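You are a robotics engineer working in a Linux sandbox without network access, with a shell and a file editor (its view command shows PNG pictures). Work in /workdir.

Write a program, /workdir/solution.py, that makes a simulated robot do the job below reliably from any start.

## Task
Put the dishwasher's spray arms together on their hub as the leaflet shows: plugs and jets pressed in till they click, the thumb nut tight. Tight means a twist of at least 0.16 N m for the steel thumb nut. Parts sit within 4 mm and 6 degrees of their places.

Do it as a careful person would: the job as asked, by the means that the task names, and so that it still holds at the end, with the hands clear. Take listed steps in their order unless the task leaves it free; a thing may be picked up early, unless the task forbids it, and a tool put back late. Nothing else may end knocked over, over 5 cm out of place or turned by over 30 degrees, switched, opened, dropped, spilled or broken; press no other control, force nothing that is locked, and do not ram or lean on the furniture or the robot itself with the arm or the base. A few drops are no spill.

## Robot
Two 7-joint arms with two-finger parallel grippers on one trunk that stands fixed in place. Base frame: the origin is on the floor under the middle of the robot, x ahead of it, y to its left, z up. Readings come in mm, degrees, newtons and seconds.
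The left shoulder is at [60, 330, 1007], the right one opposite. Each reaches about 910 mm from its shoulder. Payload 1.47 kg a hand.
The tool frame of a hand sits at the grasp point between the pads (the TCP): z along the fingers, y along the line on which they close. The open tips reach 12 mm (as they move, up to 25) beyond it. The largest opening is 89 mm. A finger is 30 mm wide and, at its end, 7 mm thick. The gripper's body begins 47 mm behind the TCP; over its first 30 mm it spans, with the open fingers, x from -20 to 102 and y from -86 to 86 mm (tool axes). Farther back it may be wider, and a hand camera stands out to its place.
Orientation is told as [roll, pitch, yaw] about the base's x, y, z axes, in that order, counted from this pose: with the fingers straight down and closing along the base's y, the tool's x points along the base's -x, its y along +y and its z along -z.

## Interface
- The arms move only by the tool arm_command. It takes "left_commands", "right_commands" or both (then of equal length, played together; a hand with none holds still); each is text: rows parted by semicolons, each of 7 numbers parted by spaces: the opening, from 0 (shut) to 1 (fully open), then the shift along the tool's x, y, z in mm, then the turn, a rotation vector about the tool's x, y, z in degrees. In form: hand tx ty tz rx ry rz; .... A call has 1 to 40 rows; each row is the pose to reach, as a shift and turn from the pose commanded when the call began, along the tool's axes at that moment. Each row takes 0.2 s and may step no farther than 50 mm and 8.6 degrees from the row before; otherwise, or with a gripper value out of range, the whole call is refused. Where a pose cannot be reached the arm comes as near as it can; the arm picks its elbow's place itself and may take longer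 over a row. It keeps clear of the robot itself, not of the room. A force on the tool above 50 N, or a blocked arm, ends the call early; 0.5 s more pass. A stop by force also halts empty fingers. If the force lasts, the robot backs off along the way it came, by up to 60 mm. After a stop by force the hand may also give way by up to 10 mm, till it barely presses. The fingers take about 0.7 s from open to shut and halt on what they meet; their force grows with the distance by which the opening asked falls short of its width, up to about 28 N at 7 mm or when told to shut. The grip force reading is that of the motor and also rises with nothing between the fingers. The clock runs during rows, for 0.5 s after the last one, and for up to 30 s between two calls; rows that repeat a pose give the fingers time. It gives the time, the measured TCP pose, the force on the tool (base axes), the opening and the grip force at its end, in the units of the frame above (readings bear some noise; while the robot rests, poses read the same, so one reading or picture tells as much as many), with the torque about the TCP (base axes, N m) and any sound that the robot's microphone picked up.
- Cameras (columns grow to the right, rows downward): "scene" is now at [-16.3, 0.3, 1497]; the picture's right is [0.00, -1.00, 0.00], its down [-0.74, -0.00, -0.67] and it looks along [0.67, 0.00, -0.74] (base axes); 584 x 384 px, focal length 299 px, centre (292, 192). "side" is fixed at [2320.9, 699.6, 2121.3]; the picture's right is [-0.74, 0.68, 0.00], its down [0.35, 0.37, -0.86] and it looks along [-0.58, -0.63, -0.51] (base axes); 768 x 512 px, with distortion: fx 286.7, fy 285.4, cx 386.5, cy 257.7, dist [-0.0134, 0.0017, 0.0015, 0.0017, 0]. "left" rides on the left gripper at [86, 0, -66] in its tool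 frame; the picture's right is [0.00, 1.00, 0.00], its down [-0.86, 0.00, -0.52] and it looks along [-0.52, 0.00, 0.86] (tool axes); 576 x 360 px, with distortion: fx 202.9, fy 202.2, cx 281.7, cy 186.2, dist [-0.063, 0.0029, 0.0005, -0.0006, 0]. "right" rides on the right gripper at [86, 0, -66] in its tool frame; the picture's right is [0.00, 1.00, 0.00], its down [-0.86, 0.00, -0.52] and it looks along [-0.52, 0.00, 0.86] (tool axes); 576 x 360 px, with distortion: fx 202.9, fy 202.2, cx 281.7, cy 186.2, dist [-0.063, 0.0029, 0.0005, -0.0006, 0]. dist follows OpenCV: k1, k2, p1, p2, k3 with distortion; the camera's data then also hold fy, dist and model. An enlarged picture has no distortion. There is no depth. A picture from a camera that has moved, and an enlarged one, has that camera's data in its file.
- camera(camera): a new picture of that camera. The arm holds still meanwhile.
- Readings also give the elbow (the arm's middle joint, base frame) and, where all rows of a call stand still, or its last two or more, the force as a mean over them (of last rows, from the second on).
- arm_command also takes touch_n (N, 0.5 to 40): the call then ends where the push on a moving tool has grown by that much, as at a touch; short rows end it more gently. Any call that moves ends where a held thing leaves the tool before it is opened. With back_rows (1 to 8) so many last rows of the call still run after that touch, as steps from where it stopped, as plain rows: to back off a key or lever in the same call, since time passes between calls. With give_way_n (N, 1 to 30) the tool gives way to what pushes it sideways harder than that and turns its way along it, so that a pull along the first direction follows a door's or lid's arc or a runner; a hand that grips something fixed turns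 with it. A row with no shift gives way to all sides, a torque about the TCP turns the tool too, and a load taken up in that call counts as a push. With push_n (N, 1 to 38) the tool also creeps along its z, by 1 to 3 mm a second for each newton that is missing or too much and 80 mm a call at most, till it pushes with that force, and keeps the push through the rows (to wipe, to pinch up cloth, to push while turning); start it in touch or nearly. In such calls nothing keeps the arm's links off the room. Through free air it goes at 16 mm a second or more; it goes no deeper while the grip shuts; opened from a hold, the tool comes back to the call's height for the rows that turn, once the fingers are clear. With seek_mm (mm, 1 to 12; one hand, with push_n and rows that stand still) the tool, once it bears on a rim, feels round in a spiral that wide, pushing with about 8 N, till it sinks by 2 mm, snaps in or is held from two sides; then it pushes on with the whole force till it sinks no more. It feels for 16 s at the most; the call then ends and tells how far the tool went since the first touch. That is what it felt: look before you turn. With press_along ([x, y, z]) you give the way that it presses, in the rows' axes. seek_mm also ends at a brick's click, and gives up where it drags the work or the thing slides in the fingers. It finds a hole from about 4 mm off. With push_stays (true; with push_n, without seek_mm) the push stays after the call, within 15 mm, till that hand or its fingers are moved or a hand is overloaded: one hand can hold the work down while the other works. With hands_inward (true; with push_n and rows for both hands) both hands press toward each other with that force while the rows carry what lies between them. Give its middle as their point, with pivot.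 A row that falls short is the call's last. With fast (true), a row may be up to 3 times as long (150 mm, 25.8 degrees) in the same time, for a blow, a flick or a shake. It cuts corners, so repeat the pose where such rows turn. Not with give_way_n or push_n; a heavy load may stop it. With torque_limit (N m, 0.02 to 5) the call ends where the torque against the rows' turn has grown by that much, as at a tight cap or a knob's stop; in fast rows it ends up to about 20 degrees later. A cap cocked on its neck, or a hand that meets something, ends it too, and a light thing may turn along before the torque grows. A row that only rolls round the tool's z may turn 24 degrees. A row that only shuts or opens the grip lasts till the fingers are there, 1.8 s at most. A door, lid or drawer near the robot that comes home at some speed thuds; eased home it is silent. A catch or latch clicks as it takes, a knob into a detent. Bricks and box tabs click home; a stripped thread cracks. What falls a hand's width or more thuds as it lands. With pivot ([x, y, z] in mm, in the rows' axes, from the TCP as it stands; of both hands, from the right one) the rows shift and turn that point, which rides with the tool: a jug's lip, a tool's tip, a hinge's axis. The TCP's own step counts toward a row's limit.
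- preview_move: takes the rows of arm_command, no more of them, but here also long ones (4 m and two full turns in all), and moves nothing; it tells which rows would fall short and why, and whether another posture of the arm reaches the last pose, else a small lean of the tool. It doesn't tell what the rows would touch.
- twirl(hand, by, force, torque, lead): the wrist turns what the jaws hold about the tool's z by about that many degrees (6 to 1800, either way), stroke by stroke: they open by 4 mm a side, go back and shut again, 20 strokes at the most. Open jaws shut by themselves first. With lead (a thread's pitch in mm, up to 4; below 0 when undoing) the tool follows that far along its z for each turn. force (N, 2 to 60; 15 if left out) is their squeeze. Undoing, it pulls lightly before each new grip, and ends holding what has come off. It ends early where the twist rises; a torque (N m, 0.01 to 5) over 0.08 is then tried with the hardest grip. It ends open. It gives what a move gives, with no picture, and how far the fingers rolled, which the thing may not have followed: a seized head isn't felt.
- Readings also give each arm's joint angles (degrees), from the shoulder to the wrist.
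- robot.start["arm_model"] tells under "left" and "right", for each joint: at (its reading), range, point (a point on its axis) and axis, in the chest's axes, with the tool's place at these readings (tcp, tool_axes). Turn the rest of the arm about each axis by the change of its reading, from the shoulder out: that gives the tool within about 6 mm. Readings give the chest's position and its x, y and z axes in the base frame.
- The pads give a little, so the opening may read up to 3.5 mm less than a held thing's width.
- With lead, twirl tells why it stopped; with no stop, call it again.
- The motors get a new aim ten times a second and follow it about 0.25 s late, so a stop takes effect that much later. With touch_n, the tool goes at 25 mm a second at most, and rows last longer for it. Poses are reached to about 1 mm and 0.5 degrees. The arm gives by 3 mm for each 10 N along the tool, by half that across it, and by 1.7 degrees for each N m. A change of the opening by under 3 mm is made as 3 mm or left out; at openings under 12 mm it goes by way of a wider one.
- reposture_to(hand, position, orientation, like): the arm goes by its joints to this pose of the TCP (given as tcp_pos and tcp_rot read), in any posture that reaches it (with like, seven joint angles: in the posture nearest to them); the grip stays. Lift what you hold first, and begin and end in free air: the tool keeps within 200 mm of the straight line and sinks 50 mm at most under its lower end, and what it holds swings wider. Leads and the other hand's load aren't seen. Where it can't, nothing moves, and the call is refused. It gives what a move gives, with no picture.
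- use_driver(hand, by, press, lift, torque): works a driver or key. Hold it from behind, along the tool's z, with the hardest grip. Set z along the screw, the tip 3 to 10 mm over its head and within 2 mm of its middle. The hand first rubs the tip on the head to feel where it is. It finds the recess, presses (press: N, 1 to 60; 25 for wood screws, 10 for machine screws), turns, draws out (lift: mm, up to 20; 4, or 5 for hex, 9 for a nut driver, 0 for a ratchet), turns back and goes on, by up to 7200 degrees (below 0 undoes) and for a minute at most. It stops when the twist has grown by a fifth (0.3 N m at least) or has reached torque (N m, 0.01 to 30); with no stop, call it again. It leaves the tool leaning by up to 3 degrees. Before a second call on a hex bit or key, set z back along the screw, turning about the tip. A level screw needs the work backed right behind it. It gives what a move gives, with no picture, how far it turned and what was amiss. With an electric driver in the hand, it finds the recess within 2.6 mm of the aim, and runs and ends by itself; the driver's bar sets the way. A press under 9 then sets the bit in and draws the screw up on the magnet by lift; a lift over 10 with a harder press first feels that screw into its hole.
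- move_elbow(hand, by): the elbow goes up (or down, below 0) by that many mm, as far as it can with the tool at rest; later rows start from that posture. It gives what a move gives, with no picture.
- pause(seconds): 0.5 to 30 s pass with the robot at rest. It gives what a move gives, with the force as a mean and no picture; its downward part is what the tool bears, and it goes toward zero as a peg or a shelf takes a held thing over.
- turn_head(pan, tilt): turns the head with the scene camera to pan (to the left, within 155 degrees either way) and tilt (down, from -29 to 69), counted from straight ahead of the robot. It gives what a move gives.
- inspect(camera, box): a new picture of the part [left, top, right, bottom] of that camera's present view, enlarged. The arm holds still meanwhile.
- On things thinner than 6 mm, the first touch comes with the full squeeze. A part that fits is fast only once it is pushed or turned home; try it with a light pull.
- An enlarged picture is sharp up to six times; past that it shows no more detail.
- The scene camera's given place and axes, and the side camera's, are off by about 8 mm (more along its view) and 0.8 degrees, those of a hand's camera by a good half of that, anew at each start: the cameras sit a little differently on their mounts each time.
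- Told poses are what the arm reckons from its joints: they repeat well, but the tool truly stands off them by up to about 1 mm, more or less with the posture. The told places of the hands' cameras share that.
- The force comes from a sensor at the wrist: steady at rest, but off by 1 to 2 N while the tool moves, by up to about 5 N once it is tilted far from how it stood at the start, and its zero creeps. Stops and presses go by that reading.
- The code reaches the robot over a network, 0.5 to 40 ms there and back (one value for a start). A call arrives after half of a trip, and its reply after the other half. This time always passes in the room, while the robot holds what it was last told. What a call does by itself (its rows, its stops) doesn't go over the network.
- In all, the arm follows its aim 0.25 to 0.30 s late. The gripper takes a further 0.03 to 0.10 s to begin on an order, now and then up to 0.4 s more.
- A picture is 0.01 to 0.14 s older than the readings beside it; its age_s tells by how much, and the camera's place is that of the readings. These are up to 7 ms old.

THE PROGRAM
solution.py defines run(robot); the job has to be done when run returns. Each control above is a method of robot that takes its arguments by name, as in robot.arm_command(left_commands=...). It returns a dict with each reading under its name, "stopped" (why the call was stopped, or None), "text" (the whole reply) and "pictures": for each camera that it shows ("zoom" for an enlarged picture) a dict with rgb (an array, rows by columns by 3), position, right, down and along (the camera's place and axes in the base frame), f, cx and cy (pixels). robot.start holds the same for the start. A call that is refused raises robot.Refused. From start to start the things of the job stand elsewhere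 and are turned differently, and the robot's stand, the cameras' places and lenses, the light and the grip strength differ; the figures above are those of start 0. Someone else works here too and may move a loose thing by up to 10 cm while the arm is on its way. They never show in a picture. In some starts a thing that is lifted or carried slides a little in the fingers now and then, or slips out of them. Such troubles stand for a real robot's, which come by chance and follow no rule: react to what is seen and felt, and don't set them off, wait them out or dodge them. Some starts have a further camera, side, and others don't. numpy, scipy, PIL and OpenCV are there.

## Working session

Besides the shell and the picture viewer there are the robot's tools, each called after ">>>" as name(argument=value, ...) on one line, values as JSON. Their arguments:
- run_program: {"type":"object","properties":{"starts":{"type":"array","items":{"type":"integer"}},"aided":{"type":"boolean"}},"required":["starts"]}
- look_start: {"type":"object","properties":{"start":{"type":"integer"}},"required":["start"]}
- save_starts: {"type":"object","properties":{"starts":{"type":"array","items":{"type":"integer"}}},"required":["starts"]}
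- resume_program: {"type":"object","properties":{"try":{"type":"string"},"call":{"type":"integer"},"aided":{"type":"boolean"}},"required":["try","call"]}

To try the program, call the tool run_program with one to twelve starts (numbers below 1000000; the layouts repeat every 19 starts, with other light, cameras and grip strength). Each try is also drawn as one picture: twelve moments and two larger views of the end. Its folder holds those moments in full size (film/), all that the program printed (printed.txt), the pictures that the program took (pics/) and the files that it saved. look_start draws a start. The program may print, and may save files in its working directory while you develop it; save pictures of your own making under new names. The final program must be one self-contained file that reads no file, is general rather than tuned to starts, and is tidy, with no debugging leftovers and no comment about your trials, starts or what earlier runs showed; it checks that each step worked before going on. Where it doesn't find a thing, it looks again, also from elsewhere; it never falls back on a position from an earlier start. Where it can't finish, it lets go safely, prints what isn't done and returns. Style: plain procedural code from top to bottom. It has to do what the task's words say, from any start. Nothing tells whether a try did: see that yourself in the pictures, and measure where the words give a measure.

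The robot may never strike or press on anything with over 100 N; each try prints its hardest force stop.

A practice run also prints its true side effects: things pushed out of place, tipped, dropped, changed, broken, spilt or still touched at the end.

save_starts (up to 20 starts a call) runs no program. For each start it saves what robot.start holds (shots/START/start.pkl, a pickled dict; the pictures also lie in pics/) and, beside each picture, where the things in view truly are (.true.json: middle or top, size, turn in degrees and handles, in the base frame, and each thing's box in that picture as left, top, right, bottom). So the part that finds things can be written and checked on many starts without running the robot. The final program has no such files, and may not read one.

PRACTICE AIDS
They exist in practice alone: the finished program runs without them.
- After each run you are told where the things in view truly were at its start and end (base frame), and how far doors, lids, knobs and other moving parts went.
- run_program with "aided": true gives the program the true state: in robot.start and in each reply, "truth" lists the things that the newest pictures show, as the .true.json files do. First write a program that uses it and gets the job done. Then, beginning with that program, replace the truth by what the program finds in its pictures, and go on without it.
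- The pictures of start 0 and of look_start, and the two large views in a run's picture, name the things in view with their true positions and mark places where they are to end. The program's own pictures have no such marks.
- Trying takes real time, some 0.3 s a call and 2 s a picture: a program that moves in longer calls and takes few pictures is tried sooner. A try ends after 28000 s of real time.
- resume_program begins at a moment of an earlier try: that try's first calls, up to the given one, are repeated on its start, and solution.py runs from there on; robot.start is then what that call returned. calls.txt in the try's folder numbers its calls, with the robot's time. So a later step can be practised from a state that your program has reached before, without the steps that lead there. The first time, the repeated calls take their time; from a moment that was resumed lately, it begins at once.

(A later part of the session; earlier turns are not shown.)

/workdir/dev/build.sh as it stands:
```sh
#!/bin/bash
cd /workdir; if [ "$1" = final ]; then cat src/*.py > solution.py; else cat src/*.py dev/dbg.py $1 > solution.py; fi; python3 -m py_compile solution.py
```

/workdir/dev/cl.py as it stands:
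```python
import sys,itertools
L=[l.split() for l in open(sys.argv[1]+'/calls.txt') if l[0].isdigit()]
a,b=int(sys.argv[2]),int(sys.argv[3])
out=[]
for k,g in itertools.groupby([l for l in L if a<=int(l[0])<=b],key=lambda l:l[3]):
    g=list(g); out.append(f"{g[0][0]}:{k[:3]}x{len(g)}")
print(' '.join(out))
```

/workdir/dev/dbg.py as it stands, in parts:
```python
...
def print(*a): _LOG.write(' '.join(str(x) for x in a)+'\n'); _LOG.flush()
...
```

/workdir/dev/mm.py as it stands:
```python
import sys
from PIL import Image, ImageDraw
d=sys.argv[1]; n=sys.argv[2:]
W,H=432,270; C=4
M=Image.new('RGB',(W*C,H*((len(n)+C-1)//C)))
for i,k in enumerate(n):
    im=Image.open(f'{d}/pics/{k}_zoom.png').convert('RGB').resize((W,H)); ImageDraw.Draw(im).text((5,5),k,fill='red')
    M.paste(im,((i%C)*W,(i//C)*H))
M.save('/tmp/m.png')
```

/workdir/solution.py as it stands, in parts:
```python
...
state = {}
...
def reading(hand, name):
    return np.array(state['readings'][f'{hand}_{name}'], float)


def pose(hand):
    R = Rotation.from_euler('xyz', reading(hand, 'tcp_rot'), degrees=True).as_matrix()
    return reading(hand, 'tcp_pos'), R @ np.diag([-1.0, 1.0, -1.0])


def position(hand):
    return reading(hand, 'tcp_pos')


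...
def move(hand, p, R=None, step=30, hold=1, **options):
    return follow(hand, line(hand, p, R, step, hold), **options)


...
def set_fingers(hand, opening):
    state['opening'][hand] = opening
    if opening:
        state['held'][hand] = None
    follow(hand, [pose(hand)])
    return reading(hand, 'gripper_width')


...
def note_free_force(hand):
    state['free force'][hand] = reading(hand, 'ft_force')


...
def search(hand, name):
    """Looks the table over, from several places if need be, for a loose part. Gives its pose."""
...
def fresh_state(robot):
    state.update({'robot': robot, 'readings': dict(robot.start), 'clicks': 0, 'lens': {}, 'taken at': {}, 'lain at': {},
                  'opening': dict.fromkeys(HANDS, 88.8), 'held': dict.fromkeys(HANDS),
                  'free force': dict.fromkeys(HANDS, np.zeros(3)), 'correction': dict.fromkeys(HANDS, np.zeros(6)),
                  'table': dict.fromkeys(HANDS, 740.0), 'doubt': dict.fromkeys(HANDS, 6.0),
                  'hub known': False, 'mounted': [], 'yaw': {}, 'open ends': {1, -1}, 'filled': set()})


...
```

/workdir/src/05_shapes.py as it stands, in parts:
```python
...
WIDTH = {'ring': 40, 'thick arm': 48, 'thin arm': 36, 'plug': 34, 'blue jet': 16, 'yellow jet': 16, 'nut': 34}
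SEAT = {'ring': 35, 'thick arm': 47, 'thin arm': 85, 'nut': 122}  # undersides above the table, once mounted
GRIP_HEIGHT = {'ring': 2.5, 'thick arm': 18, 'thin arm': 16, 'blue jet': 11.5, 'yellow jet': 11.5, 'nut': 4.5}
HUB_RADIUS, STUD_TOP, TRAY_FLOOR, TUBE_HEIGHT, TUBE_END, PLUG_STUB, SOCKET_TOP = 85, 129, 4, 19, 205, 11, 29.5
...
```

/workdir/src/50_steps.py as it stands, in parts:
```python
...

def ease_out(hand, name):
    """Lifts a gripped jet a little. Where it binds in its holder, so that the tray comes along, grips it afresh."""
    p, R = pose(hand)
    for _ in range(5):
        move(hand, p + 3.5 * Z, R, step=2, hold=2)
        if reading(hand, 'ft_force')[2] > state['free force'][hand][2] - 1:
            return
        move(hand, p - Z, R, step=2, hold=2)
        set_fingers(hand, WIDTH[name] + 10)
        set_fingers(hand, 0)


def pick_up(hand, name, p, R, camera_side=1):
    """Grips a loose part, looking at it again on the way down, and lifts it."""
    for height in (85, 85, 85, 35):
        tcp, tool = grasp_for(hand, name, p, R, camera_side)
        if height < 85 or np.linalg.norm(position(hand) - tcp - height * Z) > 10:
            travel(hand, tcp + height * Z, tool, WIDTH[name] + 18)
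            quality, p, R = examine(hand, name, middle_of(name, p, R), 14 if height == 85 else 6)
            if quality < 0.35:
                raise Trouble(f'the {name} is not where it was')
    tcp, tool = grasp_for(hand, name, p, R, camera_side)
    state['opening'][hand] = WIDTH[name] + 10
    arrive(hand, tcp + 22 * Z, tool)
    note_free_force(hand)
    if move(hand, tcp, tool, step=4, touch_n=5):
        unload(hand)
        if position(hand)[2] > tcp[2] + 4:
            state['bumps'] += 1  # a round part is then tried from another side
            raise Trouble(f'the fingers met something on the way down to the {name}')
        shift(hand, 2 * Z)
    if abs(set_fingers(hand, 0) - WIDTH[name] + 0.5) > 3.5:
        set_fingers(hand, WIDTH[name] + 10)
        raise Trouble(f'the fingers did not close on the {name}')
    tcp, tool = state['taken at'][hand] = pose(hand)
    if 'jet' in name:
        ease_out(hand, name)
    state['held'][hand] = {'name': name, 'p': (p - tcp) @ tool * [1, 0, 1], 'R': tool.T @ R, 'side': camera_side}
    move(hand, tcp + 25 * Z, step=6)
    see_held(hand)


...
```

```bash
cd /workdir && python3 - <<'E'
import glob,re,numpy as np,collections
D=[]
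for d in sorted(glob.glob('runs/03[3-7]*')+glob.glob('runs/04[05]*')):
    try: L=open(d+'/log.txt').read().splitlines()
    except: continue
    tab=[float(l.split('table=')[1]) for l in L if 'calibrate right' in l and 'table=' in l]
    row=[]
    for i,l in enumerate(L):
        if re.match(r'> \d+ examine right (blue|yellow) jet 6',l):
            m=re.search(r' p=(\S+) (\S+) (\S+) r=',L[i+3]); e=re.search(r'err=\[([^\]]+)\]',l)
            h=re.search(r'err=\[([^\]]+)\]',L[i+5]) if 'see_held' in L[i+5] else None
            if m and e: row.append((float(m.group(3)),float(e.group(1).split()[2]),tab[-1]))
    D+=row
D=np.array(D); print(len(D),'tcp z: mean',D[:,0].mean().round(2),'sd',D[:,0].std().round(2),np.percentile(D[:,0],[0,1,5,25,50,75,95,100]))
print('z err',D[:,1].mean().round(2),D[:,1].std().round(2),'table',D[:,2].mean().round(2),D[:,2].std().round(2),D[:,2].min(),D[:,2].max())
E
cat > /tmp/exp.py <<'E'

def dF(): return round(float(reading('right','ft_force')[2]-state['free force']['right'][2]),1)
def run(robot):
    fresh_state(robot); state['bumps']=0; h='right'
    state['opening'][h]=26; note_free_force(h); p,R=pose(h); res=[]
    for up in (2,-1,3,0,1.5,-0.5,2.5,1,-1.5,4,0.5,1.5,-1,2,0,3,1,-0.5,2,1.5):
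        move(h,p+up*Z,R,step=2,hold=2); w=set_fingers(h,0); q=position(h)
        move(h,q+3*Z,R,step=2,hold=2); res.append((float(q[2]),dF(),float(w)))
        move(h,q-0.5*Z,R,step=2,hold=2); set_fingers(h,26)
    for r in sorted(res): print(r)
E
cat src/*.py /tmp/exp.py > solution.py
```

```text
200 tcp z: mean 784.46 sd 0.66 [783.1   783.2   783.5   784.    784.4   784.9   785.605 787.4  ]
z err -1.41 0.52 table 737.95 0.48 737.3 739.9
```

>>> resume_program(try="047_start719020", call=347, aided=true)

```text
start 719020: the program ran to its end; ended at 530 s after 100 calls; force stops 0; side effects: none; picture: runs/053_start719020/film.png
truly, at the start (base frame, mm): spray arm hub middle [761.0, 236.0, 805.0], turned -90.0 degrees; bearing ring middle [601.0, -70.0, 750.0], turned -7.0 degrees; thick wash arm middle [606.0, 275.0, 763.0], turned -88.0 degrees; thin rinse arm middle [536.0, 273.0, 762.0], turned -88.0 degrees; end plug middle [662.0, -79.0, 761.0], turned -7.0 degrees; end plug middle [654.0, -148.0, 761.0], turned 173.0 degrees; blue rinse jet middle [725.0, -86.0, 758.0], turned -7.0 degrees; blue rinse jet middle [771.0, -162.0, 758.0], turned -7.0 degrees; yellow rinse jet middle [717.0, -156.0, 758.0], turned -7.0 degrees; yellow rinse jet middle [779.0, -93.0, 758.0], turned -7.0 degrees; steel thumb nut middle [592.0, -143.0, 753.0], turned -7.0 degrees; spray arm tray middle [572.0, 274.0, 747.0], turned -88.0 degrees
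truly, at the end (base frame, mm): spray arm hub middle [743.0, 89.0, 805.0], turned -85.0 degrees; thick wash arm middle [743.0, 90.0, 806.0], turned -58.0 degrees; thin rinse arm middle [743.0, 90.0, 843.0], turned -58.0 degrees; end plug middle [632.0, 267.0, 806.0], turned -148.0 degrees; end plug middle [853.0, -87.0, 806.0], turned 32.0 degrees; blue rinse jet middle [772.0, -165.0, 758.0], turned -2.0 degrees; yellow rinse jet middle [716.0, -157.0, 758.0], turned -9.0 degrees; yellow rinse jet middle [781.0, -95.0, 758.0], turned -12.0 degrees; steel thumb nut middle [593.0, -144.0, 753.0], turned -7.0 degrees; jet tray middle [692.0, -119.0, 747.0], turned -97.0 degrees; spray arm tray middle [572.0, 274.0, 747.0], turned -88.0 degrees
(781.0, -2.0, 15.6)
(782.2, -2.0, 15.6)
(783.2, -2.4, 15.6)
(783.5, -2.0, 15.6)
(783.5, 0.1, 15.6)
(783.8, -0.3, 15.6)
(783.8, -0.1, 15.6)
(783.9, 0.3, 15.6)
(784.1, -0.1, 15.6)
(784.1, 0.1, 15.6)
(785.1, -0.2, 15.6)
(785.1, 0.0, 15.6)
(785.1, 0.0, 15.6)
(785.2, 0.1, 15.6)
(785.4, 0.1, 15.6)
(785.5, -0.2, 15.6)
(785.7, -0.1, 15.6)
(786.3, -0.4, 15.6)
(786.3, -0.1, 15.6)
(787.5, 0.0, 15.6)
```

```bash
cd /workdir && cp bak/final_046.py solution.py
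```

```text
(no output)
```

```bash
cd /workdir && python3 - <<'E'
import re
p='src/50_steps.py'; s=open(p).read()
a=s.index('def ease_out'); b=s.index('def pick_up')
s=s[:a]+'''def clear_of_holder(hand, name):
    """Tries a gripped jet with a small lift. Gives the pose at which it is gripped in the end.

    If the tray's weight comes along, the pads have the jet's holder as well, and grip again higher up."""
    for _ in range(3):
        p, R = pose(hand)
        move(hand, p + 3.5 * Z, R, step=2, hold=2)
        if reading(hand, 'ft_force')[2] > state['free force'][hand][2] - 1:
            return p, R
        move(hand, p, R, step=2, hold=2)
        set_fingers(hand, WIDTH[name] + 10)
        move(hand, p + 1.5 * Z, R, hold=2)
        set_fingers(hand, 0)
    return pose(hand)


'''+s[b:]
old='''    tcp, tool = state['taken at'][hand] = pose(hand)
    if 'jet' in name:
        ease_out(hand, name)
'''
new='''    tcp, tool = state['taken at'][hand] = clear_of_holder(hand, name) if 'jet' in name else pose(hand)
'''
assert old in s; s=s.replace(old,new); open(p,'w').write(s)
p='src/05_shapes.py'; s=open(p).read()
old="'blue jet': 11.5, 'yellow jet': 11.5"; assert old in s
open(p,'w').write(s.replace(old,"'blue jet': 13, 'yellow jet': 13"))
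E
cat > /tmp/exp.py <<'E'

_set=set_fingers
def set_fingers(h,o):
    state['n']=state.get('n',0)+(o==0); return _set(h,o)
def run(robot):
    fresh_state(robot); state['bumps']=0; h='right'
    state['opening'][h]=26; note_free_force(h); p,R=pose(h)
    for up in (0,-1,-2,-0.5,2.5,-1.5):
        move(h,p+up*Z,R,step=2,hold=2); state['n']=0; set_fingers(h,0); z=position(h)[2]
        q,_=clear_of_holder(h,'blue jet')
        move(h,q+5.5*Z,R,step=2,hold=2)
        print('first grip',z,'last grip',q[2],'grips',state['n'],'load',round(reading(h,'ft_force')[2]-state['free force'][h][2],1))
        move(h,q,R,step=2,hold=2); set_fingers(h,26)
E
cat src/*.py /tmp/exp.py > solution.py
```

```text
(no output)
```

>>> resume_program(try="047_start719020", call=347, aided=true)

```text
start 719020: the program ran to its end; ended at 497 s after 71 calls; force stops 0; side effects: none; picture: runs/054_start719020/film.png
truly, at the start (base frame, mm): spray arm hub middle [761.0, 236.0, 805.0], turned -90.0 degrees; bearing ring middle [601.0, -70.0, 750.0], turned -7.0 degrees; thick wash arm middle [606.0, 275.0, 763.0], turned -88.0 degrees; thin rinse arm middle [536.0, 273.0, 762.0], turned -88.0 degrees; end plug middle [662.0, -79.0, 761.0], turned -7.0 degrees; end plug middle [654.0, -148.0, 761.0], turned 173.0 degrees; blue rinse jet middle [725.0, -86.0, 758.0], turned -7.0 degrees; blue rinse jet middle [771.0, -162.0, 758.0], turned -7.0 degrees; yellow rinse jet middle [717.0, -156.0, 758.0], turned -7.0 degrees; yellow rinse jet middle [779.0, -93.0, 758.0], turned -7.0 degrees; steel thumb nut middle [592.0, -143.0, 753.0], turned -7.0 degrees; spray arm tray middle [572.0, 274.0, 747.0], turned -88.0 degrees
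truly, at the end (base frame, mm): spray arm hub middle [743.0, 89.0, 805.0], turned -85.0 degrees; thick wash arm middle [743.0, 90.0, 806.0], turned -58.0 degrees; thin rinse arm middle [743.0, 90.0, 843.0], turned -58.0 degrees; end plug middle [632.0, 267.0, 806.0], turned -148.0 degrees; end plug middle [853.0, -87.0, 806.0], turned 32.0 degrees; blue rinse jet middle [771.0, -165.0, 758.0], turned -3.0 degrees; yellow rinse jet middle [716.0, -158.0, 758.0], turned -8.0 degrees; yellow rinse jet middle [781.0, -96.0, 758.0], turned -9.0 degrees; steel thumb nut middle [593.0, -144.0, 753.0], turned -7.0 degrees; jet tray middle [692.0, -119.0, 747.0], turned -97.0 degrees; spray arm tray middle [572.0, 274.0, 747.0], turned -88.0 degrees
first grip 783.0 last grip 784.5 grips 2 load -0.3
first grip 782.2 last grip 784.8 grips 3 load -0.2
first grip 781.7 last grip 783.8 grips 3 load -0.4
first grip 782.4 last grip 784.2 grips 2 load -0.1
first grip 785.5 last grip 785.5 grips 1 load 0.0
first grip 782.2 last grip 783.7 grips 2 load -0.1
```

```bash
cd /workdir && rm -rf bak/final_052.py bak/src_052; dev/build.sh final && python3 dev/lint.py && cp solution.py bak/final_055.py && cp -r src bak/src_055; diff bak/final_046.py solution.py
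```

```text
unused top: {'run'}
long: [] lines 1451
50c50
< GRIP_HEIGHT = {'ring': 2.5, 'thick arm': 18, 'thin arm': 16, 'blue jet': 11.5, 'yellow jet': 11.5, 'nut': 4.5}
---
> GRIP_HEIGHT = {'ring': 2.5, 'thick arm': 18, 'thin arm': 16, 'blue jet': 13, 'yellow jet': 13, 'nut': 4.5}
777a778,793
> def clear_of_holder(hand, name):
>     """Tries a gripped jet with a small lift. Gives the pose at which it is gripped in the end.
> 
>     If the tray's weight comes along, the pads have the jet's holder as well, and grip again higher up."""
>     for _ in range(3):
>         p, R = pose(hand)
>         move(hand, p + 3.5 * Z, R, step=2, hold=2)
>         if reading(hand, 'ft_force')[2] > state['free force'][hand][2] - 1:
>             return p, R
>         move(hand, p, R, step=2, hold=2)
>         set_fingers(hand, WIDTH[name] + 10)
>         move(hand, p + 1.5 * Z, R, hold=2)
>         set_fingers(hand, 0)
>     return pose(hand)
> 
> 
800c816
<     tcp, tool = pose(hand)
---
>     tcp, tool = state['taken at'][hand] = clear_of_holder(hand, name) if 'jet' in name else pose(hand)
802,803c818
<     state['taken at'][hand] = tcp, tool
<     shift(hand, 25 * Z, step=6)
---
>     move(hand, tcp + 25 * Z, step=6)
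```

>>> run_program(starts=[794621,337067,942648,465438,878739,940293,830904,678993,55116,598795,985211,329116], aided=false)

```text
start 794621: the program ran to its end; ended at 735 s after 745 calls; force stops 0; side effects: sa nut on the floor; picture: runs/055_start794621/film.png
truly, at the start (base frame, mm): spray arm hub middle [761.0, 236.0, 805.0], turned -90.0 degrees; bearing ring middle [601.0, -70.0, 750.0], turned -7.0 degrees; thick wash arm middle [606.0, 275.0, 763.0], turned -88.0 degrees; thin rinse arm middle [536.0, 273.0, 762.0], turned -88.0 degrees; end plug middle [662.0, -79.0, 761.0], turned -7.0 degrees; end plug middle [654.0, -148.0, 761.0], turned 173.0 degrees; blue rinse jet middle [725.0, -86.0, 758.0], turned -7.0 degrees; blue rinse jet middle [771.0, -162.0, 758.0], turned -7.0 degrees; yellow rinse jet middle [717.0, -156.0, 758.0], turned -7.0 degrees; yellow rinse jet middle [779.0, -93.0, 758.0], turned -7.0 degrees; steel thumb nut middle [592.0, -143.0, 753.0], turned -7.0 degrees; spray arm tray middle [572.0, 274.0, 747.0], turned -88.0 degrees
truly, at the end (base frame, mm): spray arm hub middle [742.0, 90.0, 805.0], turned -86.0 degrees; bearing ring middle [741.0, 91.0, 781.0], turned 1.0 degrees; thick wash arm middle [742.0, 90.0, 806.0], turned -56.0 degrees; thin rinse arm middle [742.0, 90.0, 843.0], turned -56.0 degrees; end plug middle [625.0, 264.0, 806.0], turned -146.0 degrees; end plug middle [858.0, -83.0, 806.0], turned 34.0 degrees; blue rinse jet middle [646.0, 230.0, 859.0], turned 24.0 degrees; blue rinse jet middle [837.0, -51.0, 859.0], turned 3.0 degrees; yellow rinse jet middle [697.0, 156.0, 859.0], turned 17.0 degrees; steel thumb nut middle [3805.0, -1406.0, 17.0], turned -32.0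 degrees; spray arm tray middle [572.0, 274.0, 747.0], turned -88.0 degrees; jet tray middle [691.0, -117.0, 747.0], turned -97.0 degrees
the thumb nut: the nut is not where it was
the thumb nut: the nut is not on the stud
the thumb nut: no nut was found
the thumb nut: no nut was found
the thumb nut: no nut was found
the thumb nut: no nut was found
the thumb nut: no nut was found
the thumb nut: no nut was found
the thumb nut: no nut was found
Not done: the thumb nut, lining the arms up

start 337067: the program ran to its end; ended at 872 s after 644 calls; force stops 0; side effects: none; picture: runs/055_start337067/film.png
truly, at the start (base frame, mm): spray arm hub middle [758.0, 145.0, 805.0], turned -91.0 degrees; bearing ring middle [595.0, -177.0, 750.0], turned -3.0 degrees; thick wash arm middle [606.0, 164.0, 763.0], turned -89.0 degrees; thin rinse arm middle [536.0, 162.0, 762.0], turned -89.0 degrees; end plug middle [657.0, -183.0, 761.0], turned -3.0 degrees; end plug middle [652.0, -252.0, 761.0], turned 177.0 degrees; blue rinse jet middle [719.0, -186.0, 758.0], turned -3.0 degrees; blue rinse jet middle [770.0, -259.0, 758.0], turned -3.0 degrees; yellow rinse jet middle [715.0, -256.0, 758.0], turned -3.0 degrees; yellow rinse jet middle [774.0, -190.0, 758.0], turned -3.0 degrees; steel thumb nut middle [590.0, -251.0, 753.0], turned -3.0 degrees; spray arm tray middle [572.0, 163.0, 747.0], turned -89.0 degrees; jet tray middle [687.0, -220.0, 747.0], turned -93.0 degrees
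truly, at the end (base frame, mm): spray arm hub middle [742.0, 87.0, 805.0], turned -94.0 degrees; bearing ring middle [742.0, 87.0, 781.0], turned 10.0 degrees; thick wash arm middle [743.0, 87.0, 806.0], turned -88.0 degrees; thin rinse arm middle [743.0, 87.0, 843.0], turned -86.0 degrees; end plug middle [735.0, 295.0, 806.0], turned -178.0 degrees; end plug middle [751.0, -122.0, 806.0], turned 2.0 degrees; blue rinse jet middle [731.0, 256.0, 859.0], turned 3.0 degrees; blue rinse jet middle [754.0, -83.0, 859.0], turned -16.0 degrees; yellow rinse jet middle [737.0, 166.0, 859.0], turned 0.0 degrees; yellow rinse jet middle [748.0, 7.0, 859.0], turned -16.0 degrees; steel thumb nut middle [742.0, 87.0, 871.0], turned -26.0 degrees; spray arm tray middle [572.0, 163.0, 747.0], turned -89.0 degrees; jet tray middle [688.0, -220.0, 747.0], turned -93.0 degrees

start 942648: the program ran to its end; ended at 922 s after 657 calls; force stops 0; side effects: none; picture: runs/055_start942648/film.png
truly, at the start (base frame, mm): spray arm hub middle [763.0, 133.0, 805.0], turned -91.0 degrees; bearing ring middle [539.0, -188.0, 750.0], turned -6.0 degrees; thick wash arm middle [615.0, 192.0, 763.0], turned -91.0 degrees; thin rinse arm middle [545.0, 193.0, 762.0], turned -91.0 degrees; end plug middle [600.0, -197.0, 761.0], turned -6.0 degrees; end plug middle [593.0, -265.0, 761.0], turned 174.0 degrees; blue rinse jet middle [663.0, -203.0, 758.0], turned -6.0 degrees; blue rinse jet middle [710.0, -278.0, 758.0], turned -6.0 degrees; yellow rinse jet middle [655.0, -273.0, 758.0], turned -6.0 degrees; yellow rinse jet middle [717.0, -209.0, 758.0], turned -6.0 degrees; steel thumb nut middle [531.0, -261.0, 753.0], turned -6.0 degrees; spray arm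 tray middle [581.0, 192.0, 747.0], turned -91.0 degrees
truly, at the end (base frame, mm): spray arm hub middle [745.0, 88.0, 805.0], turned -94.0 degrees; bearing ring middle [744.0, 88.0, 781.0], turned 9.0 degrees; thick wash arm middle [746.0, 88.0, 806.0], turned -91.0 degrees; thin rinse arm middle [745.0, 88.0, 843.0], turned -90.0 degrees; end plug middle [748.0, 296.0, 806.0], turned 179.0 degrees; end plug middle [743.0, -121.0, 806.0], turned -1.0 degrees; blue rinse jet middle [744.0, 258.0, 859.0], turned -5.0 degrees; blue rinse jet middle [747.0, -82.0, 859.0], turned -26.0 degrees; yellow rinse jet middle [745.0, 168.0, 859.0], turned -8.0 degrees; yellow rinse jet middle [746.0, 8.0, 859.0], turned -24.0 degrees; steel thumb nut middle [745.0, 88.0, 871.0], turned -26.0 degrees; jet tray middle [629.0, -235.0, 747.0], turned -96.0 degrees; spray arm tray middle [581.0, 192.0, 747.0], turned -91.0 degrees

start 465438: the program ran to its end; ended at 845 s after 623 calls; force stops 0; side effects: none; picture: runs/055_start465438/film.png
truly, at the start (base frame, mm): spray arm hub middle [755.0, 61.0, 805.0], turned -92.0 degrees; bearing ring middle [541.0, -209.0, 750.0], turned 6.0 degrees; thick wash arm middle [595.0, 142.0, 763.0], turned -91.0 degrees; thin rinse arm middle [525.0, 144.0, 762.0], turned -91.0 degrees; end plug middle [603.0, -205.0, 761.0], turned 6.0 degrees; end plug middle [610.0, -274.0, 761.0], turned -174.0 degrees; blue rinse jet middle [666.0, -199.0, 758.0], turned 6.0 degrees; yellow rinse jet middle [673.0, -268.0, 758.0], turned 6.0 degrees; yellow rinse jet middle [721.0, -193.0, 758.0], turned 6.0 degrees; steel thumb nut middle [549.0, -283.0, 753.0], turned 6.0 degrees; spray arm tray middle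 [561.0, 143.0, 747.0], turned -91.0 degrees; jet tray middle [640.0, -236.0, 747.0], turned -84.0 degrees
truly, at the end (base frame, mm): spray arm hub middle [755.0, 61.0, 805.0], turned -92.0 degrees; bearing ring middle [756.0, 60.0, 781.0], turned 13.0 degrees; thick wash arm middle [756.0, 60.0, 806.0], turned -91.0 degrees; thin rinse arm middle [756.0, 60.0, 843.0], turned -92.0 degrees; end plug middle [759.0, 269.0, 806.0], turned 179.0 degrees; end plug middle [752.0, -148.0, 806.0], turned -1.0 degrees; blue rinse jet middle [761.0, 230.0, 859.0], turned 5.0 degrees; blue rinse jet middle [751.0, -110.0, 859.0], turned -15.0 degrees; yellow rinse jet middle [758.0, 140.0, 859.0], turned 5.0 degrees; yellow rinse jet middle [753.0, -20.0, 859.0], turned -15.0 degrees; steel thumb nut middle [755.0, 61.0, 871.0], turned -8.0 degrees; jet tray middle [640.0, -236.0, 747.0], turned -84.0 degrees; spray arm tray middle [561.0, 143.0, 747.0], turned -91.0 degrees

start 878739: the program ran to its end; ended at 860 s after 624 calls; force stops 0; side effects: none; picture: runs/055_start878739/film.png
truly, at the start (base frame, mm): spray arm hub middle [768.0, 130.0, 805.0], turned -92.0 degrees; bearing ring middle [535.0, -179.0, 750.0], turned 13.0 degrees; thick wash arm middle [607.0, 185.0, 763.0], turned -86.0 degrees; thin rinse arm middle [537.0, 181.0, 762.0], turned -86.0 degrees; end plug middle [596.0, -168.0, 761.0], turned 13.0 degrees; end plug middle [611.0, -235.0, 761.0], turned -167.0 degrees; blue rinse jet middle [657.0, -153.0, 758.0], turned 13.0 degrees; blue rinse jet middle [726.0, -210.0, 758.0], turned 13.0 degrees; yellow rinse jet middle [673.0, -222.0, 758.0], turned 13.0 degrees; yellow rinse jet middle [711.0, -141.0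, 758.0], turned 13.0 degrees; steel thumb nut middle [551.0, -251.0, 753.0], turned 13.0 degrees; spray arm tray middle [573.0, 183.0, 747.0], turned -86.0 degrees; jet tray middle [636.0, -194.0, 747.0], turned -77.0 degrees
truly, at the end (base frame, mm): spray arm hub middle [746.0, 91.0, 805.0], turned -94.0 degrees; bearing ring middle [746.0, 90.0, 781.0], turned 22.0 degrees; thick wash arm middle [747.0, 90.0, 806.0], turned -86.0 degrees; thin rinse arm middle [746.0, 90.0, 843.0], turned -87.0 degrees; end plug middle [731.0, 299.0, 806.0], turned -176.0 degrees; end plug middle [762.0, -118.0, 806.0], turned 4.0 degrees; blue rinse jet middle [755.0, -79.0, 859.0], turned -12.0 degrees; blue rinse jet middle [737.0, 260.0, 859.0], turned 24.0 degrees; yellow rinse jet middle [742.0, 170.0, 859.0], turned 14.0 degrees; yellow rinse jet middle [750.0, 11.0, 859.0], turned -5.0 degrees; steel thumb nut middle [746.0, 91.0, 871.0], turned -7.0 degrees; spray arm tray middle [573.0, 183.0, 747.0], turned -86.0 degrees; jet tray middle [636.0, -194.0, 747.0], turned -77.0 degrees

start 940293: the program ran to its end; ended at 837 s after 614 calls; force stops 0; side effects: none; picture: runs/055_start940293/film.png
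truly, at the start (base frame, mm): spray arm hub middle [770.0, 124.0, 805.0], turned -95.0 degrees; bearing ring middle [549.0, -192.0, 750.0], turned 15.0 degrees; thick wash arm middle [606.0, 225.0, 763.0], turned -92.0 degrees; thin rinse arm middle [536.0, 228.0, 762.0], turned -92.0 degrees; end plug middle [609.0, -178.0, 761.0], turned 15.0 degrees; end plug middle [627.0, -245.0, 761.0], turned -165.0 degrees; blue rinse jet middle [670.0, -161.0, 758.0], turned 15.0 degrees; blue rinse jet middle [741.0, -214.0, 758.0], turned 15.0 degrees; yellow rinse jet middle [688.0, -228.0, 758.0], turned 15.0 degrees; yellow rinse jet middle [723.0, -147.0, 758.0], turned 15.0 degrees; steel thumb nut middle [568.0, -263.0, 753.0], turned 15.0 degrees; spray arm tray middle [572.0, 227.0, 747.0], turned -92.0 degrees; jet tray middle [650.0, -203.0, 747.0], turned -75.0 degrees
truly, at the end (base frame, mm): spray arm hub middle [748.0, 86.0, 805.0], turned -93.0 degrees; bearing ring middle [748.0, 86.0, 781.0], turned 29.0 degrees; thick wash arm middle [749.0, 86.0, 806.0], turned -92.0 degrees; thin rinse arm middle [748.0, 86.0, 843.0], turned -90.0 degrees; end plug middle [757.0, 295.0, 806.0], turned 178.0 degrees; end plug middle [741.0, -122.0, 806.0], turned -2.0 degrees; blue rinse jet middle [747.0, -84.0, 859.0], turned -16.0 degrees; blue rinse jet middle [750.0, 256.0, 859.0], turned 18.0 degrees; yellow rinse jet middle [749.0, 166.0, 859.0], turned 12.0 degrees; yellow rinse jet middle [748.0, 6.0, 859.0], turned -10.0 degrees; steel thumb nut middle [748.0, 86.0, 871.0], turned -3.0 degrees; spray arm tray middle [572.0, 227.0, 747.0], turned -92.0 degrees; jet tray middle [650.0, -203.0, 747.0], turned -75.0 degrees

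start 830904: the program ran to its end; ended at 827 s after 618 calls; force stops 0; side effects: none; picture: runs/055_start830904/film.png
truly, at the start (base frame, mm): spray arm hub middle [764.0, 112.0, 805.0], turned -95.0 degrees; bearing ring middle [596.0, -144.0, 750.0], turned 1.0 degrees; thick wash arm middle [602.0, 234.0, 763.0], turned -87.0 degrees; thin rinse arm middle [532.0, 231.0, 762.0], turned -87.0 degrees; end plug middle [658.0, -146.0, 761.0], turned 0.0 degrees; end plug middle [659.0, -215.0, 761.0], turned -179.0 degrees; blue rinse jet middle [721.0, -145.0, 758.0], turned 1.0 degrees; blue rinse jet middle [777.0, -214.0, 758.0], turned 1.0 degrees; yellow rinse jet middle [722.0, -215.0, 758.0], turned 1.0 degrees; yellow rinse jet middle [776.0, -144.0, 758.0], turned 1.0 degrees; steel thumb nut middle [597.0, -218.0, 753.0], turned 1.0 degrees; spray arm tray middle [568.0, 233.0, 747.0], turned -87.0 degrees; jet tray middle [692.0, -180.0, 747.0], turned -89.0 degrees
truly, at the end (base frame, mm): spray arm hub middle [745.0, 86.0, 805.0], turned -95.0 degrees; bearing ring middle [745.0, 85.0, 781.0], turned 7.0 degrees; thick wash arm middle [746.0, 86.0, 806.0], turned -87.0 degrees; thin rinse arm middle [745.0, 85.0, 843.0], turned -87.0 degrees; end plug middle [734.0, 294.0, 806.0], turned -177.0 degrees; end plug middle [757.0, -123.0, 806.0], turned 3.0 degrees; blue rinse jet middle [736.0, 255.0, 859.0], turned 1.0 degrees; blue rinse jet middle [755.0, -85.0, 859.0], turned -21.0 degrees; yellow rinse jet middle [741.0, 165.0, 859.0], turned -2.0 degrees; yellow rinse jet middle [750.0, 5.0, 859.0], turned -17.0 degrees; steel thumb nut middle [745.0, 86.0, 871.0], turned -23.0 degrees; spray arm tray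 middle [568.0, 233.0, 747.0], turned -87.0 degrees; jet tray middle [692.0, -180.0, 747.0], turned -89.0 degrees

start 678993: the program ran to its end; ended at 880 s after 641 calls; force stops 0; side effects: none; picture: runs/055_start678993/film.png
truly, at the start (base frame, mm): spray arm hub middle [776.0, 40.0, 805.0], turned -94.0 degrees; bearing ring middle [527.0, -292.0, 750.0], turned 10.0 degrees; thick wash arm middle [611.0, 80.0, 763.0], turned -86.0 degrees; thin rinse arm middle [541.0, 75.0, 762.0], turned -86.0 degrees; end plug middle [589.0, -284.0, 761.0], turned 9.0 degrees; end plug middle [600.0, -352.0, 761.0], turned -170.0 degrees; blue rinse jet middle [650.0, -273.0, 758.0], turned 10.0 degrees; blue rinse jet middle [716.0, -333.0, 758.0], turned 10.0 degrees; yellow rinse jet middle [662.0, -342.0, 758.0], turned 10.0 degrees; yellow rinse jet middle [705.0, -264.0, 758.0], turned 10.0 degrees; steel thumb nut middle [539.0, -365.0, 753.0], turned 10.0 degrees; spray arm tray middle [577.0, 78.0, 747.0], turned -86.0 degrees; jet tray middle [627.0, -313.0, 747.0], turned -80.0 degrees
truly, at the end (base frame, mm): spray arm hub middle [753.0, 87.0, 805.0], turned -100.0 degrees; bearing ring middle [753.0, 87.0, 781.0], turned 34.0 degrees; thick wash arm middle [754.0, 88.0, 806.0], turned -86.0 degrees; thin rinse arm middle [754.0, 87.0, 843.0], turned -84.0 degrees; end plug middle [739.0, 296.0, 806.0], turned -176.0 degrees; end plug middle [768.0, -121.0, 806.0], turned 4.0 degrees; blue rinse jet middle [736.0, 256.0, 859.0], turned 24.0 degrees; blue rinse jet middle [772.0, -82.0, 859.0], turned 6.0 degrees; yellow rinse jet middle [762.0, 8.0, 859.0], turned 14.0 degrees; yellow rinse jet middle [745.0,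 167.0, 859.0], turned 17.0 degrees; steel thumb nut middle [753.0, 87.0, 871.0], turned 3.0 degrees; jet tray middle [627.0, -313.0, 747.0], turned -80.0 degrees; spray arm tray middle [577.0, 78.0, 747.0], turned -86.0 degrees

start 55116: the program ran to its end; ended at 876 s after 632 calls; force stops 0; side effects: none; picture: runs/055_start55116/film.png
truly, at the start (base frame, mm): spray arm hub middle [765.0, 197.0, 805.0], turned -94.0 degrees; bearing ring middle [580.0, -202.0, 750.0], turned 0.0 degrees; thick wash arm middle [606.0, 161.0, 763.0], turned -90.0 degrees; thin rinse arm middle [536.0, 161.0, 762.0], turned -90.0 degrees; end plug middle [642.0, -204.0, 761.0], turned 0.0 degrees; end plug middle [642.0, -273.0, 761.0], turned -179.0 degrees; blue rinse jet middle [705.0, -203.0, 758.0], turned 0.0 degrees; blue rinse jet middle [760.0, -273.0, 758.0], turned 0.0 degrees; yellow rinse jet middle [705.0, -273.0, 758.0], turned 0.0 degrees; yellow rinse jet middle [760.0, -203.0, 758.0], turned 0.0 degrees; steel thumb nut middle [580.0, -276.0, 753.0], turned 0.0 degrees; spray arm tray middle [572.0, 161.0, 747.0], turned -90.0 degrees; jet tray middle [675.0, -238.0, 747.0], turned -90.0 degrees
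truly, at the end (base frame, mm): spray arm hub middle [734.0, 90.0, 805.0], turned -88.0 degrees; bearing ring middle [735.0, 89.0, 781.0], turned 15.0 degrees; thick wash arm middle [735.0, 90.0, 806.0], turned -89.0 degrees; thin rinse arm middle [735.0, 89.0, 843.0], turned -88.0 degrees; end plug middle [732.0, 298.0, 806.0], turned -179.0 degrees; end plug middle [738.0, -119.0, 806.0], turned 1.0 degrees; blue rinse jet middle [730.0, 259.0, 859.0], turned 2.0 degrees; blue rinse jet middle [740.0, -81.0, 859.0], turned -18.0 degrees; yellow rinse jet middle [732.0, 169.0, 859.0], turned 1.0 degrees; yellow rinse jet middle [737.0, 9.0, 859.0], turned -18.0 degrees; steel thumb nut middle [734.0, 90.0, 871.0], turned -16.0 degrees; jet tray middle [676.0, -238.0, 747.0], turned -90.0 degrees; spray arm tray middle [572.0, 161.0, 747.0], turned -90.0 degrees

start 598795: the program ran to its end; ended at 874 s after 629 calls; force stops 0; side effects: none; picture: runs/055_start598795/film.png
truly, at the start (base frame, mm): spray arm hub middle [774.0, 89.0, 805.0], turned -83.0 degrees; bearing ring middle [554.0, -294.0, 750.0], turned 24.0 degrees; thick wash arm middle [607.0, 103.0, 763.0], turned -90.0 degrees; thin rinse arm middle [537.0, 104.0, 762.0], turned -90.0 degrees; end plug middle [611.0, -271.0, 761.0], turned 24.0 degrees; end plug middle [640.0, -334.0, 761.0], turned -156.0 degrees; blue rinse jet middle [669.0, -244.0, 758.0], turned 24.0 degrees; blue rinse jet middle [748.0, -285.0, 758.0], turned 24.0 degrees; yellow rinse jet middle [697.0, -308.0, 758.0], turned 24.0 degrees; yellow rinse jet middle [719.0, -222.0, 758.0], turned 24.0 degrees; steel thumb nut middle [584.0, -362.0, 753.0], turned 24.0 degrees; spray arm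 tray middle [573.0, 104.0, 747.0], turned -90.0 degrees; jet tray middle [656.0, -289.0, 747.0], turned -66.0 degrees
truly, at the end (base frame, mm): spray arm hub middle [749.0, 91.0, 805.0], turned -82.0 degrees; bearing ring middle [749.0, 90.0, 781.0], turned 45.0 degrees; thick wash arm middle [750.0, 91.0, 806.0], turned -90.0 degrees; thin rinse arm middle [750.0, 90.0, 843.0], turned -90.0 degrees; end plug middle [749.0, 299.0, 806.0], turned -180.0 degrees; end plug middle [752.0, -118.0, 806.0], turned 0.0 degrees; blue rinse jet middle [750.0, 260.0, 859.0], turned 28.0 degrees; blue rinse jet middle [750.0, -80.0, 859.0], turned 6.0 degrees; yellow rinse jet middle [750.0, 10.0, 859.0], turned 7.0 degrees; yellow rinse jet middle [750.0, 170.0, 859.0], turned 19.0 degrees; steel thumb nut middle [749.0, 91.0, 871.0], turned 23.0 degrees; jet tray middle [656.0, -289.0, 747.0], turned -66.0 degrees; spray arm tray middle [573.0, 104.0, 747.0], turned -90.0 degrees

start 985211: the program ran to its end; ended at 851 s after 623 calls; force stops 0; side effects: none; picture: runs/055_start985211/film.png
truly, at the start (base frame, mm): spray arm hub middle [765.0, 196.0, 805.0], turned -99.0 degrees; bearing ring middle [526.0, -57.0, 750.0], turned -2.0 degrees; thick wash arm middle [597.0, 299.0, 763.0], turned -91.0 degrees; thin rinse arm middle [527.0, 301.0, 762.0], turned -91.0 degrees; end plug middle [588.0, -61.0, 761.0], turned -2.0 degrees; end plug middle [586.0, -130.0, 761.0], turned 179.0 degrees; blue rinse jet middle [651.0, -62.0, 758.0], turned -2.0 degrees; blue rinse jet middle [704.0, -134.0, 758.0], turned -2.0 degrees; yellow rinse jet middle [649.0, -132.0, 758.0], turned -2.0 degrees; yellow rinse jet middle [706.0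, -64.0, 758.0], turned -2.0 degrees; steel thumb nut middle [524.0, -131.0, 753.0], turned -2.0 degrees; spray arm tray middle [563.0, 300.0, 747.0], turned -91.0 degrees
truly, at the end (base frame, mm): spray arm hub middle [729.0, 89.0, 805.0], turned -99.0 degrees; bearing ring middle [729.0, 89.0, 781.0], turned -5.0 degrees; thick wash arm middle [729.0, 89.0, 806.0], turned -90.0 degrees; thin rinse arm middle [729.0, 89.0, 843.0], turned -88.0 degrees; end plug middle [730.0, 298.0, 806.0], turned 180.0 degrees; end plug middle [729.0, -120.0, 806.0], turned 0.0 degrees; blue rinse jet middle [734.0, -81.0, 859.0], turned -36.0 degrees; blue rinse jet middle [725.0, 259.0, 859.0], turned -3.0 degrees; yellow rinse jet middle [727.0, 169.0, 859.0], turned -12.0 degrees; yellow rinse jet middle [731.0, 9.0, 859.0], turned -29.0 degrees; steel thumb nut middle [729.0, 89.0, 871.0], turned -34.0 degrees; spray arm tray middle [563.0, 300.0, 747.0], turned -91.0 degrees; jet tray middle [620.0, -97.0, 747.0], turned -92.0 degrees

start 329116: the program ran to its end; ended at 867 s after 637 calls; force stops 0; side effects: none; picture: runs/055_start329116/film.png
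truly, at the start (base frame, mm): spray arm hub middle [763.0, 179.0, 805.0], turned -94.0 degrees; bearing ring middle [551.0, -183.0, 750.0], turned 1.0 degrees; thick wash arm middle [601.0, 184.0, 763.0], turned -93.0 degrees; thin rinse arm middle [531.0, 187.0, 762.0], turned -93.0 degrees; end plug middle [613.0, -184.0, 761.0], turned 1.0 degrees; end plug middle [613.0, -253.0, 761.0], turned -179.0 degrees; blue rinse jet middle [676.0, -183.0, 758.0], turned 1.0 degrees; blue rinse jet middle [731.0, -253.0, 758.0], turned 1.0 degrees; yellow rinse jet middle [676.0, -253.0, 758.0], turned 1.0 degrees; yellow rinse jet middle [731.0, -183.0, 758.0], turned 1.0 degrees; steel thumb nut middle [551.0, -257.0, 753.0], turned 1.0 degrees; spray arm tray middle [567.0, 185.0, 747.0], turned -93.0 degrees; jet tray middle [646.0, -219.0, 747.0], turned -89.0 degrees
truly, at the end (base frame, mm): spray arm hub middle [745.0, 83.0, 805.0], turned -79.0 degrees; bearing ring middle [745.0, 83.0, 781.0], turned 13.0 degrees; thick wash arm middle [746.0, 83.0, 806.0], turned -92.0 degrees; thin rinse arm middle [745.0, 82.0, 843.0], turned -91.0 degrees; end plug middle [753.0, 292.0, 806.0], turned 178.0 degrees; end plug middle [739.0, -126.0, 806.0], turned -2.0 degrees; blue rinse jet middle [749.0, 252.0, 859.0], turned 0.0 degrees; blue rinse jet middle [742.0, -87.0, 859.0], turned -20.0 degrees; yellow rinse jet middle [747.0, 162.0, 859.0], turned -3.0 degrees; yellow rinse jet middle [744.0, 2.0, 859.0], turned -19.0 degrees; steel thumb nut middle [745.0, 83.0, 871.0], turned -23.0 degrees; spray arm tray middle [567.0, 185.0, 747.0], turned -93.0 degrees; jet tray middle [646.0, -218.0, 747.0], turned -89.0 degrees
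the bearing ring: the hub is not where it was
```

```bash
cd /workdir; d=runs/055_start794621; python3 dev/cl.py $d 455 540; ls $d/pics | grep png | awk -F_ '$1>=495 {print $1}' | head -24| tr '\n' ' '; python3 dev/mm.py $d $(ls $d/pics | grep png | awk -F_ '$1>=500 {print $1}' | head -16); awk '$1>=484 && $1<=515' $d/calls.txt | tr '\n' ';'
```

```text
455:armx1 456:repx2 458:armx1 459:insx1 460:armx2 462:insx1 463:armx7 470:insx1 471:armx7 478:repx2 480:armx1 481:insx2 483:repx2 485:armx1 486:insx1 487:armx1 488:insx1 489:armx4 493:insx1 494:armx1 495:repx2 497:armx1 498:insx2 500:armx2 502:insx1 503:armx10 513:repx4 517:armx1 518:insx3 521:repx1 522:armx1 523:insx3 526:repx4 530:armx1 531:insx3 534:repx1 535:armx5 540:repx1
498 504 507 515 527 528 532 534 539 544 545 548 565 566 567 570 571 572 578 579 580 591 592 593 484 567.6 s reposture_to;485 568.5 s arm_command;486 568.5 s inspect;487 569.7 s arm_command;488 569.7 s inspect;489 570.7 s arm_command;490 572.6 s arm_command;491 574.1 s arm_command;492 575.8 s arm_command;493 575.8 s inspect;494 577.8 s arm_command;495 579.3 s reposture_to;496 580.7 s reposture_to;497 581.6 s arm_command;498 581.6 s inspect;499 581.7 s inspect;500 584.0 s arm_command;501 584.9 s arm_command;502 584.9 s inspect;503 586.7 s arm_command;504 587.6 s arm_command;505 589.1 s arm_command;506 590.4 s arm_command;507 593.9 s arm_command;508 594.8 s arm_command;509 598.1 s arm_command;510 599.2 s arm_command;511 600.4 s arm_command;512 601.5 s arm_command;513 604.0 s reposture_to;514 605.1 s reposture_to;515 606.4 s reposture_to;
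```

View /tmp/m.png

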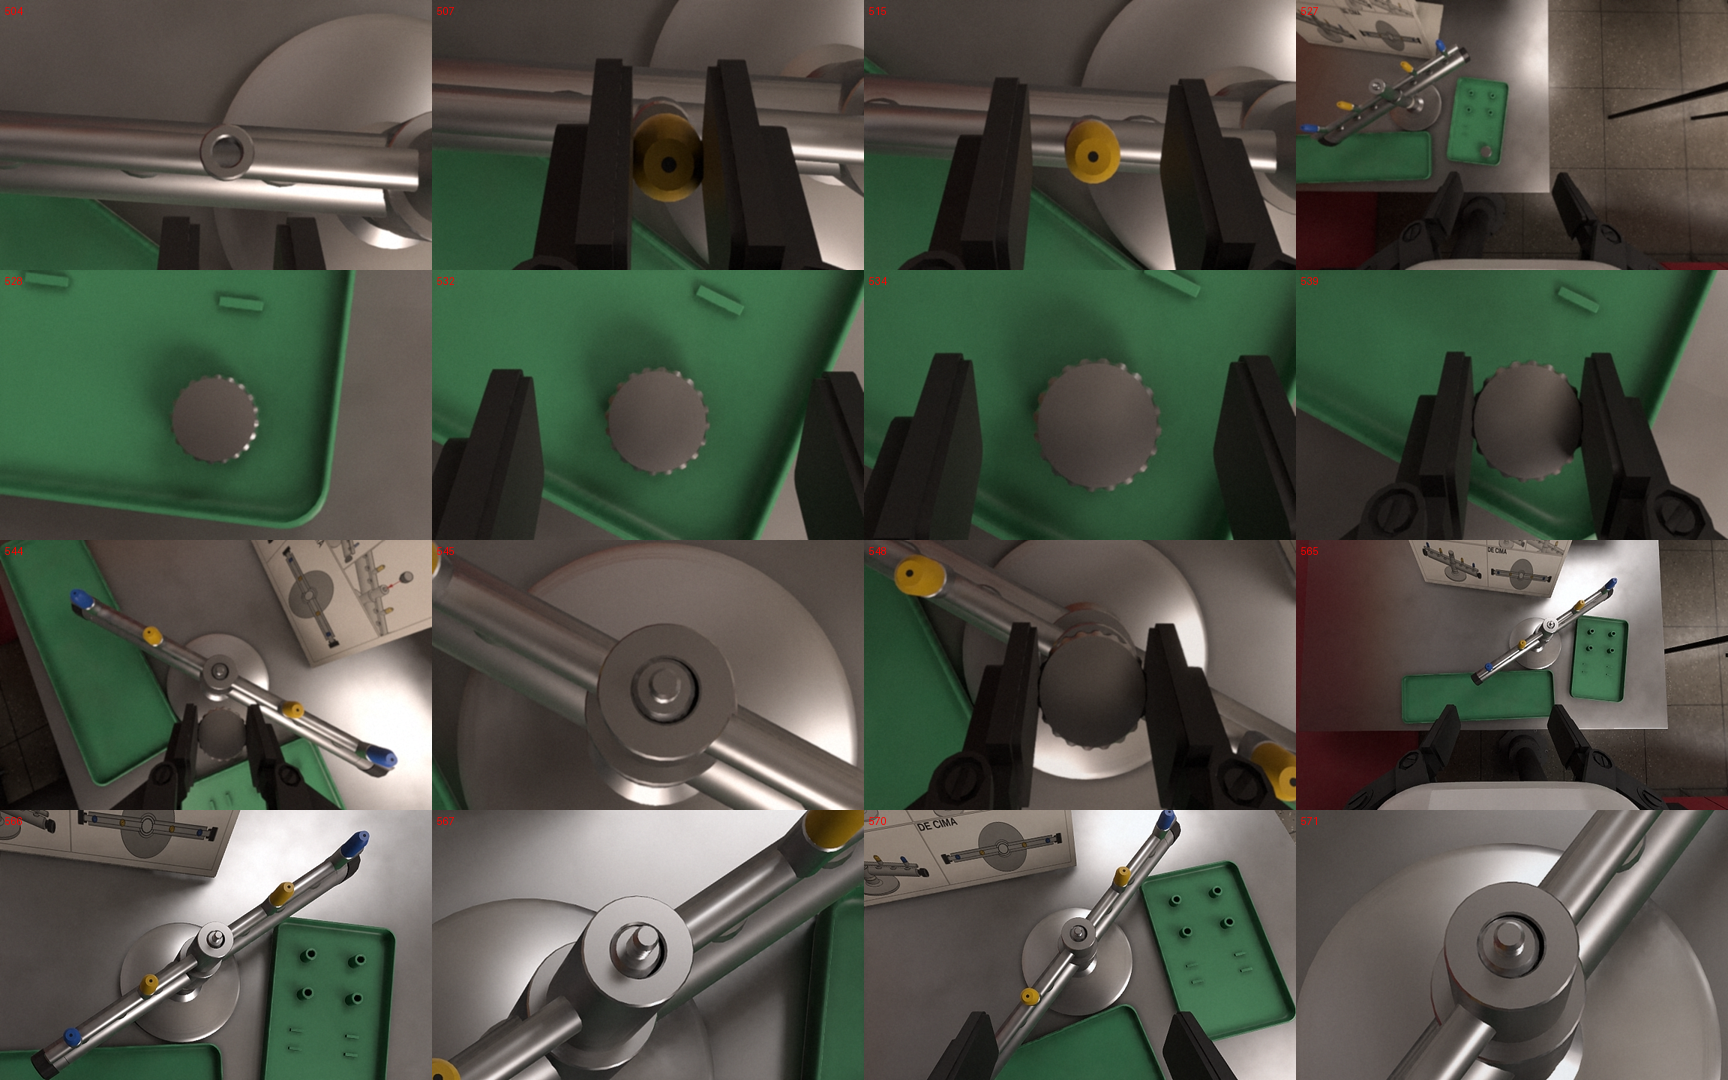

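```bash
cd /workdir && cat > /tmp/exp.py <<'E'

from PIL import Image
def truths(tag):
    r=state['robot'].camera(camera='right'); Image.fromarray(np.uint8(r['pictures']['right']['rgb'])).save(f'my_{tag}.png')
    print('   ',[(t['name'][-9:],t['centre'],t['yaw'],t['tilt']) for t in r['truth'] if 'nut' in t['name'] or 'hub' in t['name']])
def show(tag):
    r=state['readings']; print(tag,r['right_tcp_pos'],r['right_tcp_rot'],'F',r['right_ft_force'],'T',r['right_torque'],'w',r['right_gripper_width'],[l[:90] for l in r['text'].split('\n') if l.startswith(('heard','stopped'))])
def run(robot):
    fresh_state(robot); h='right'; state['opening'][h]=0
    show('start'); truths('a')
    set_fingers(h,48); show('open'); truths('b')
E
cat src/*.py /tmp/exp.py > solution.py
```

```text
(no output)
```

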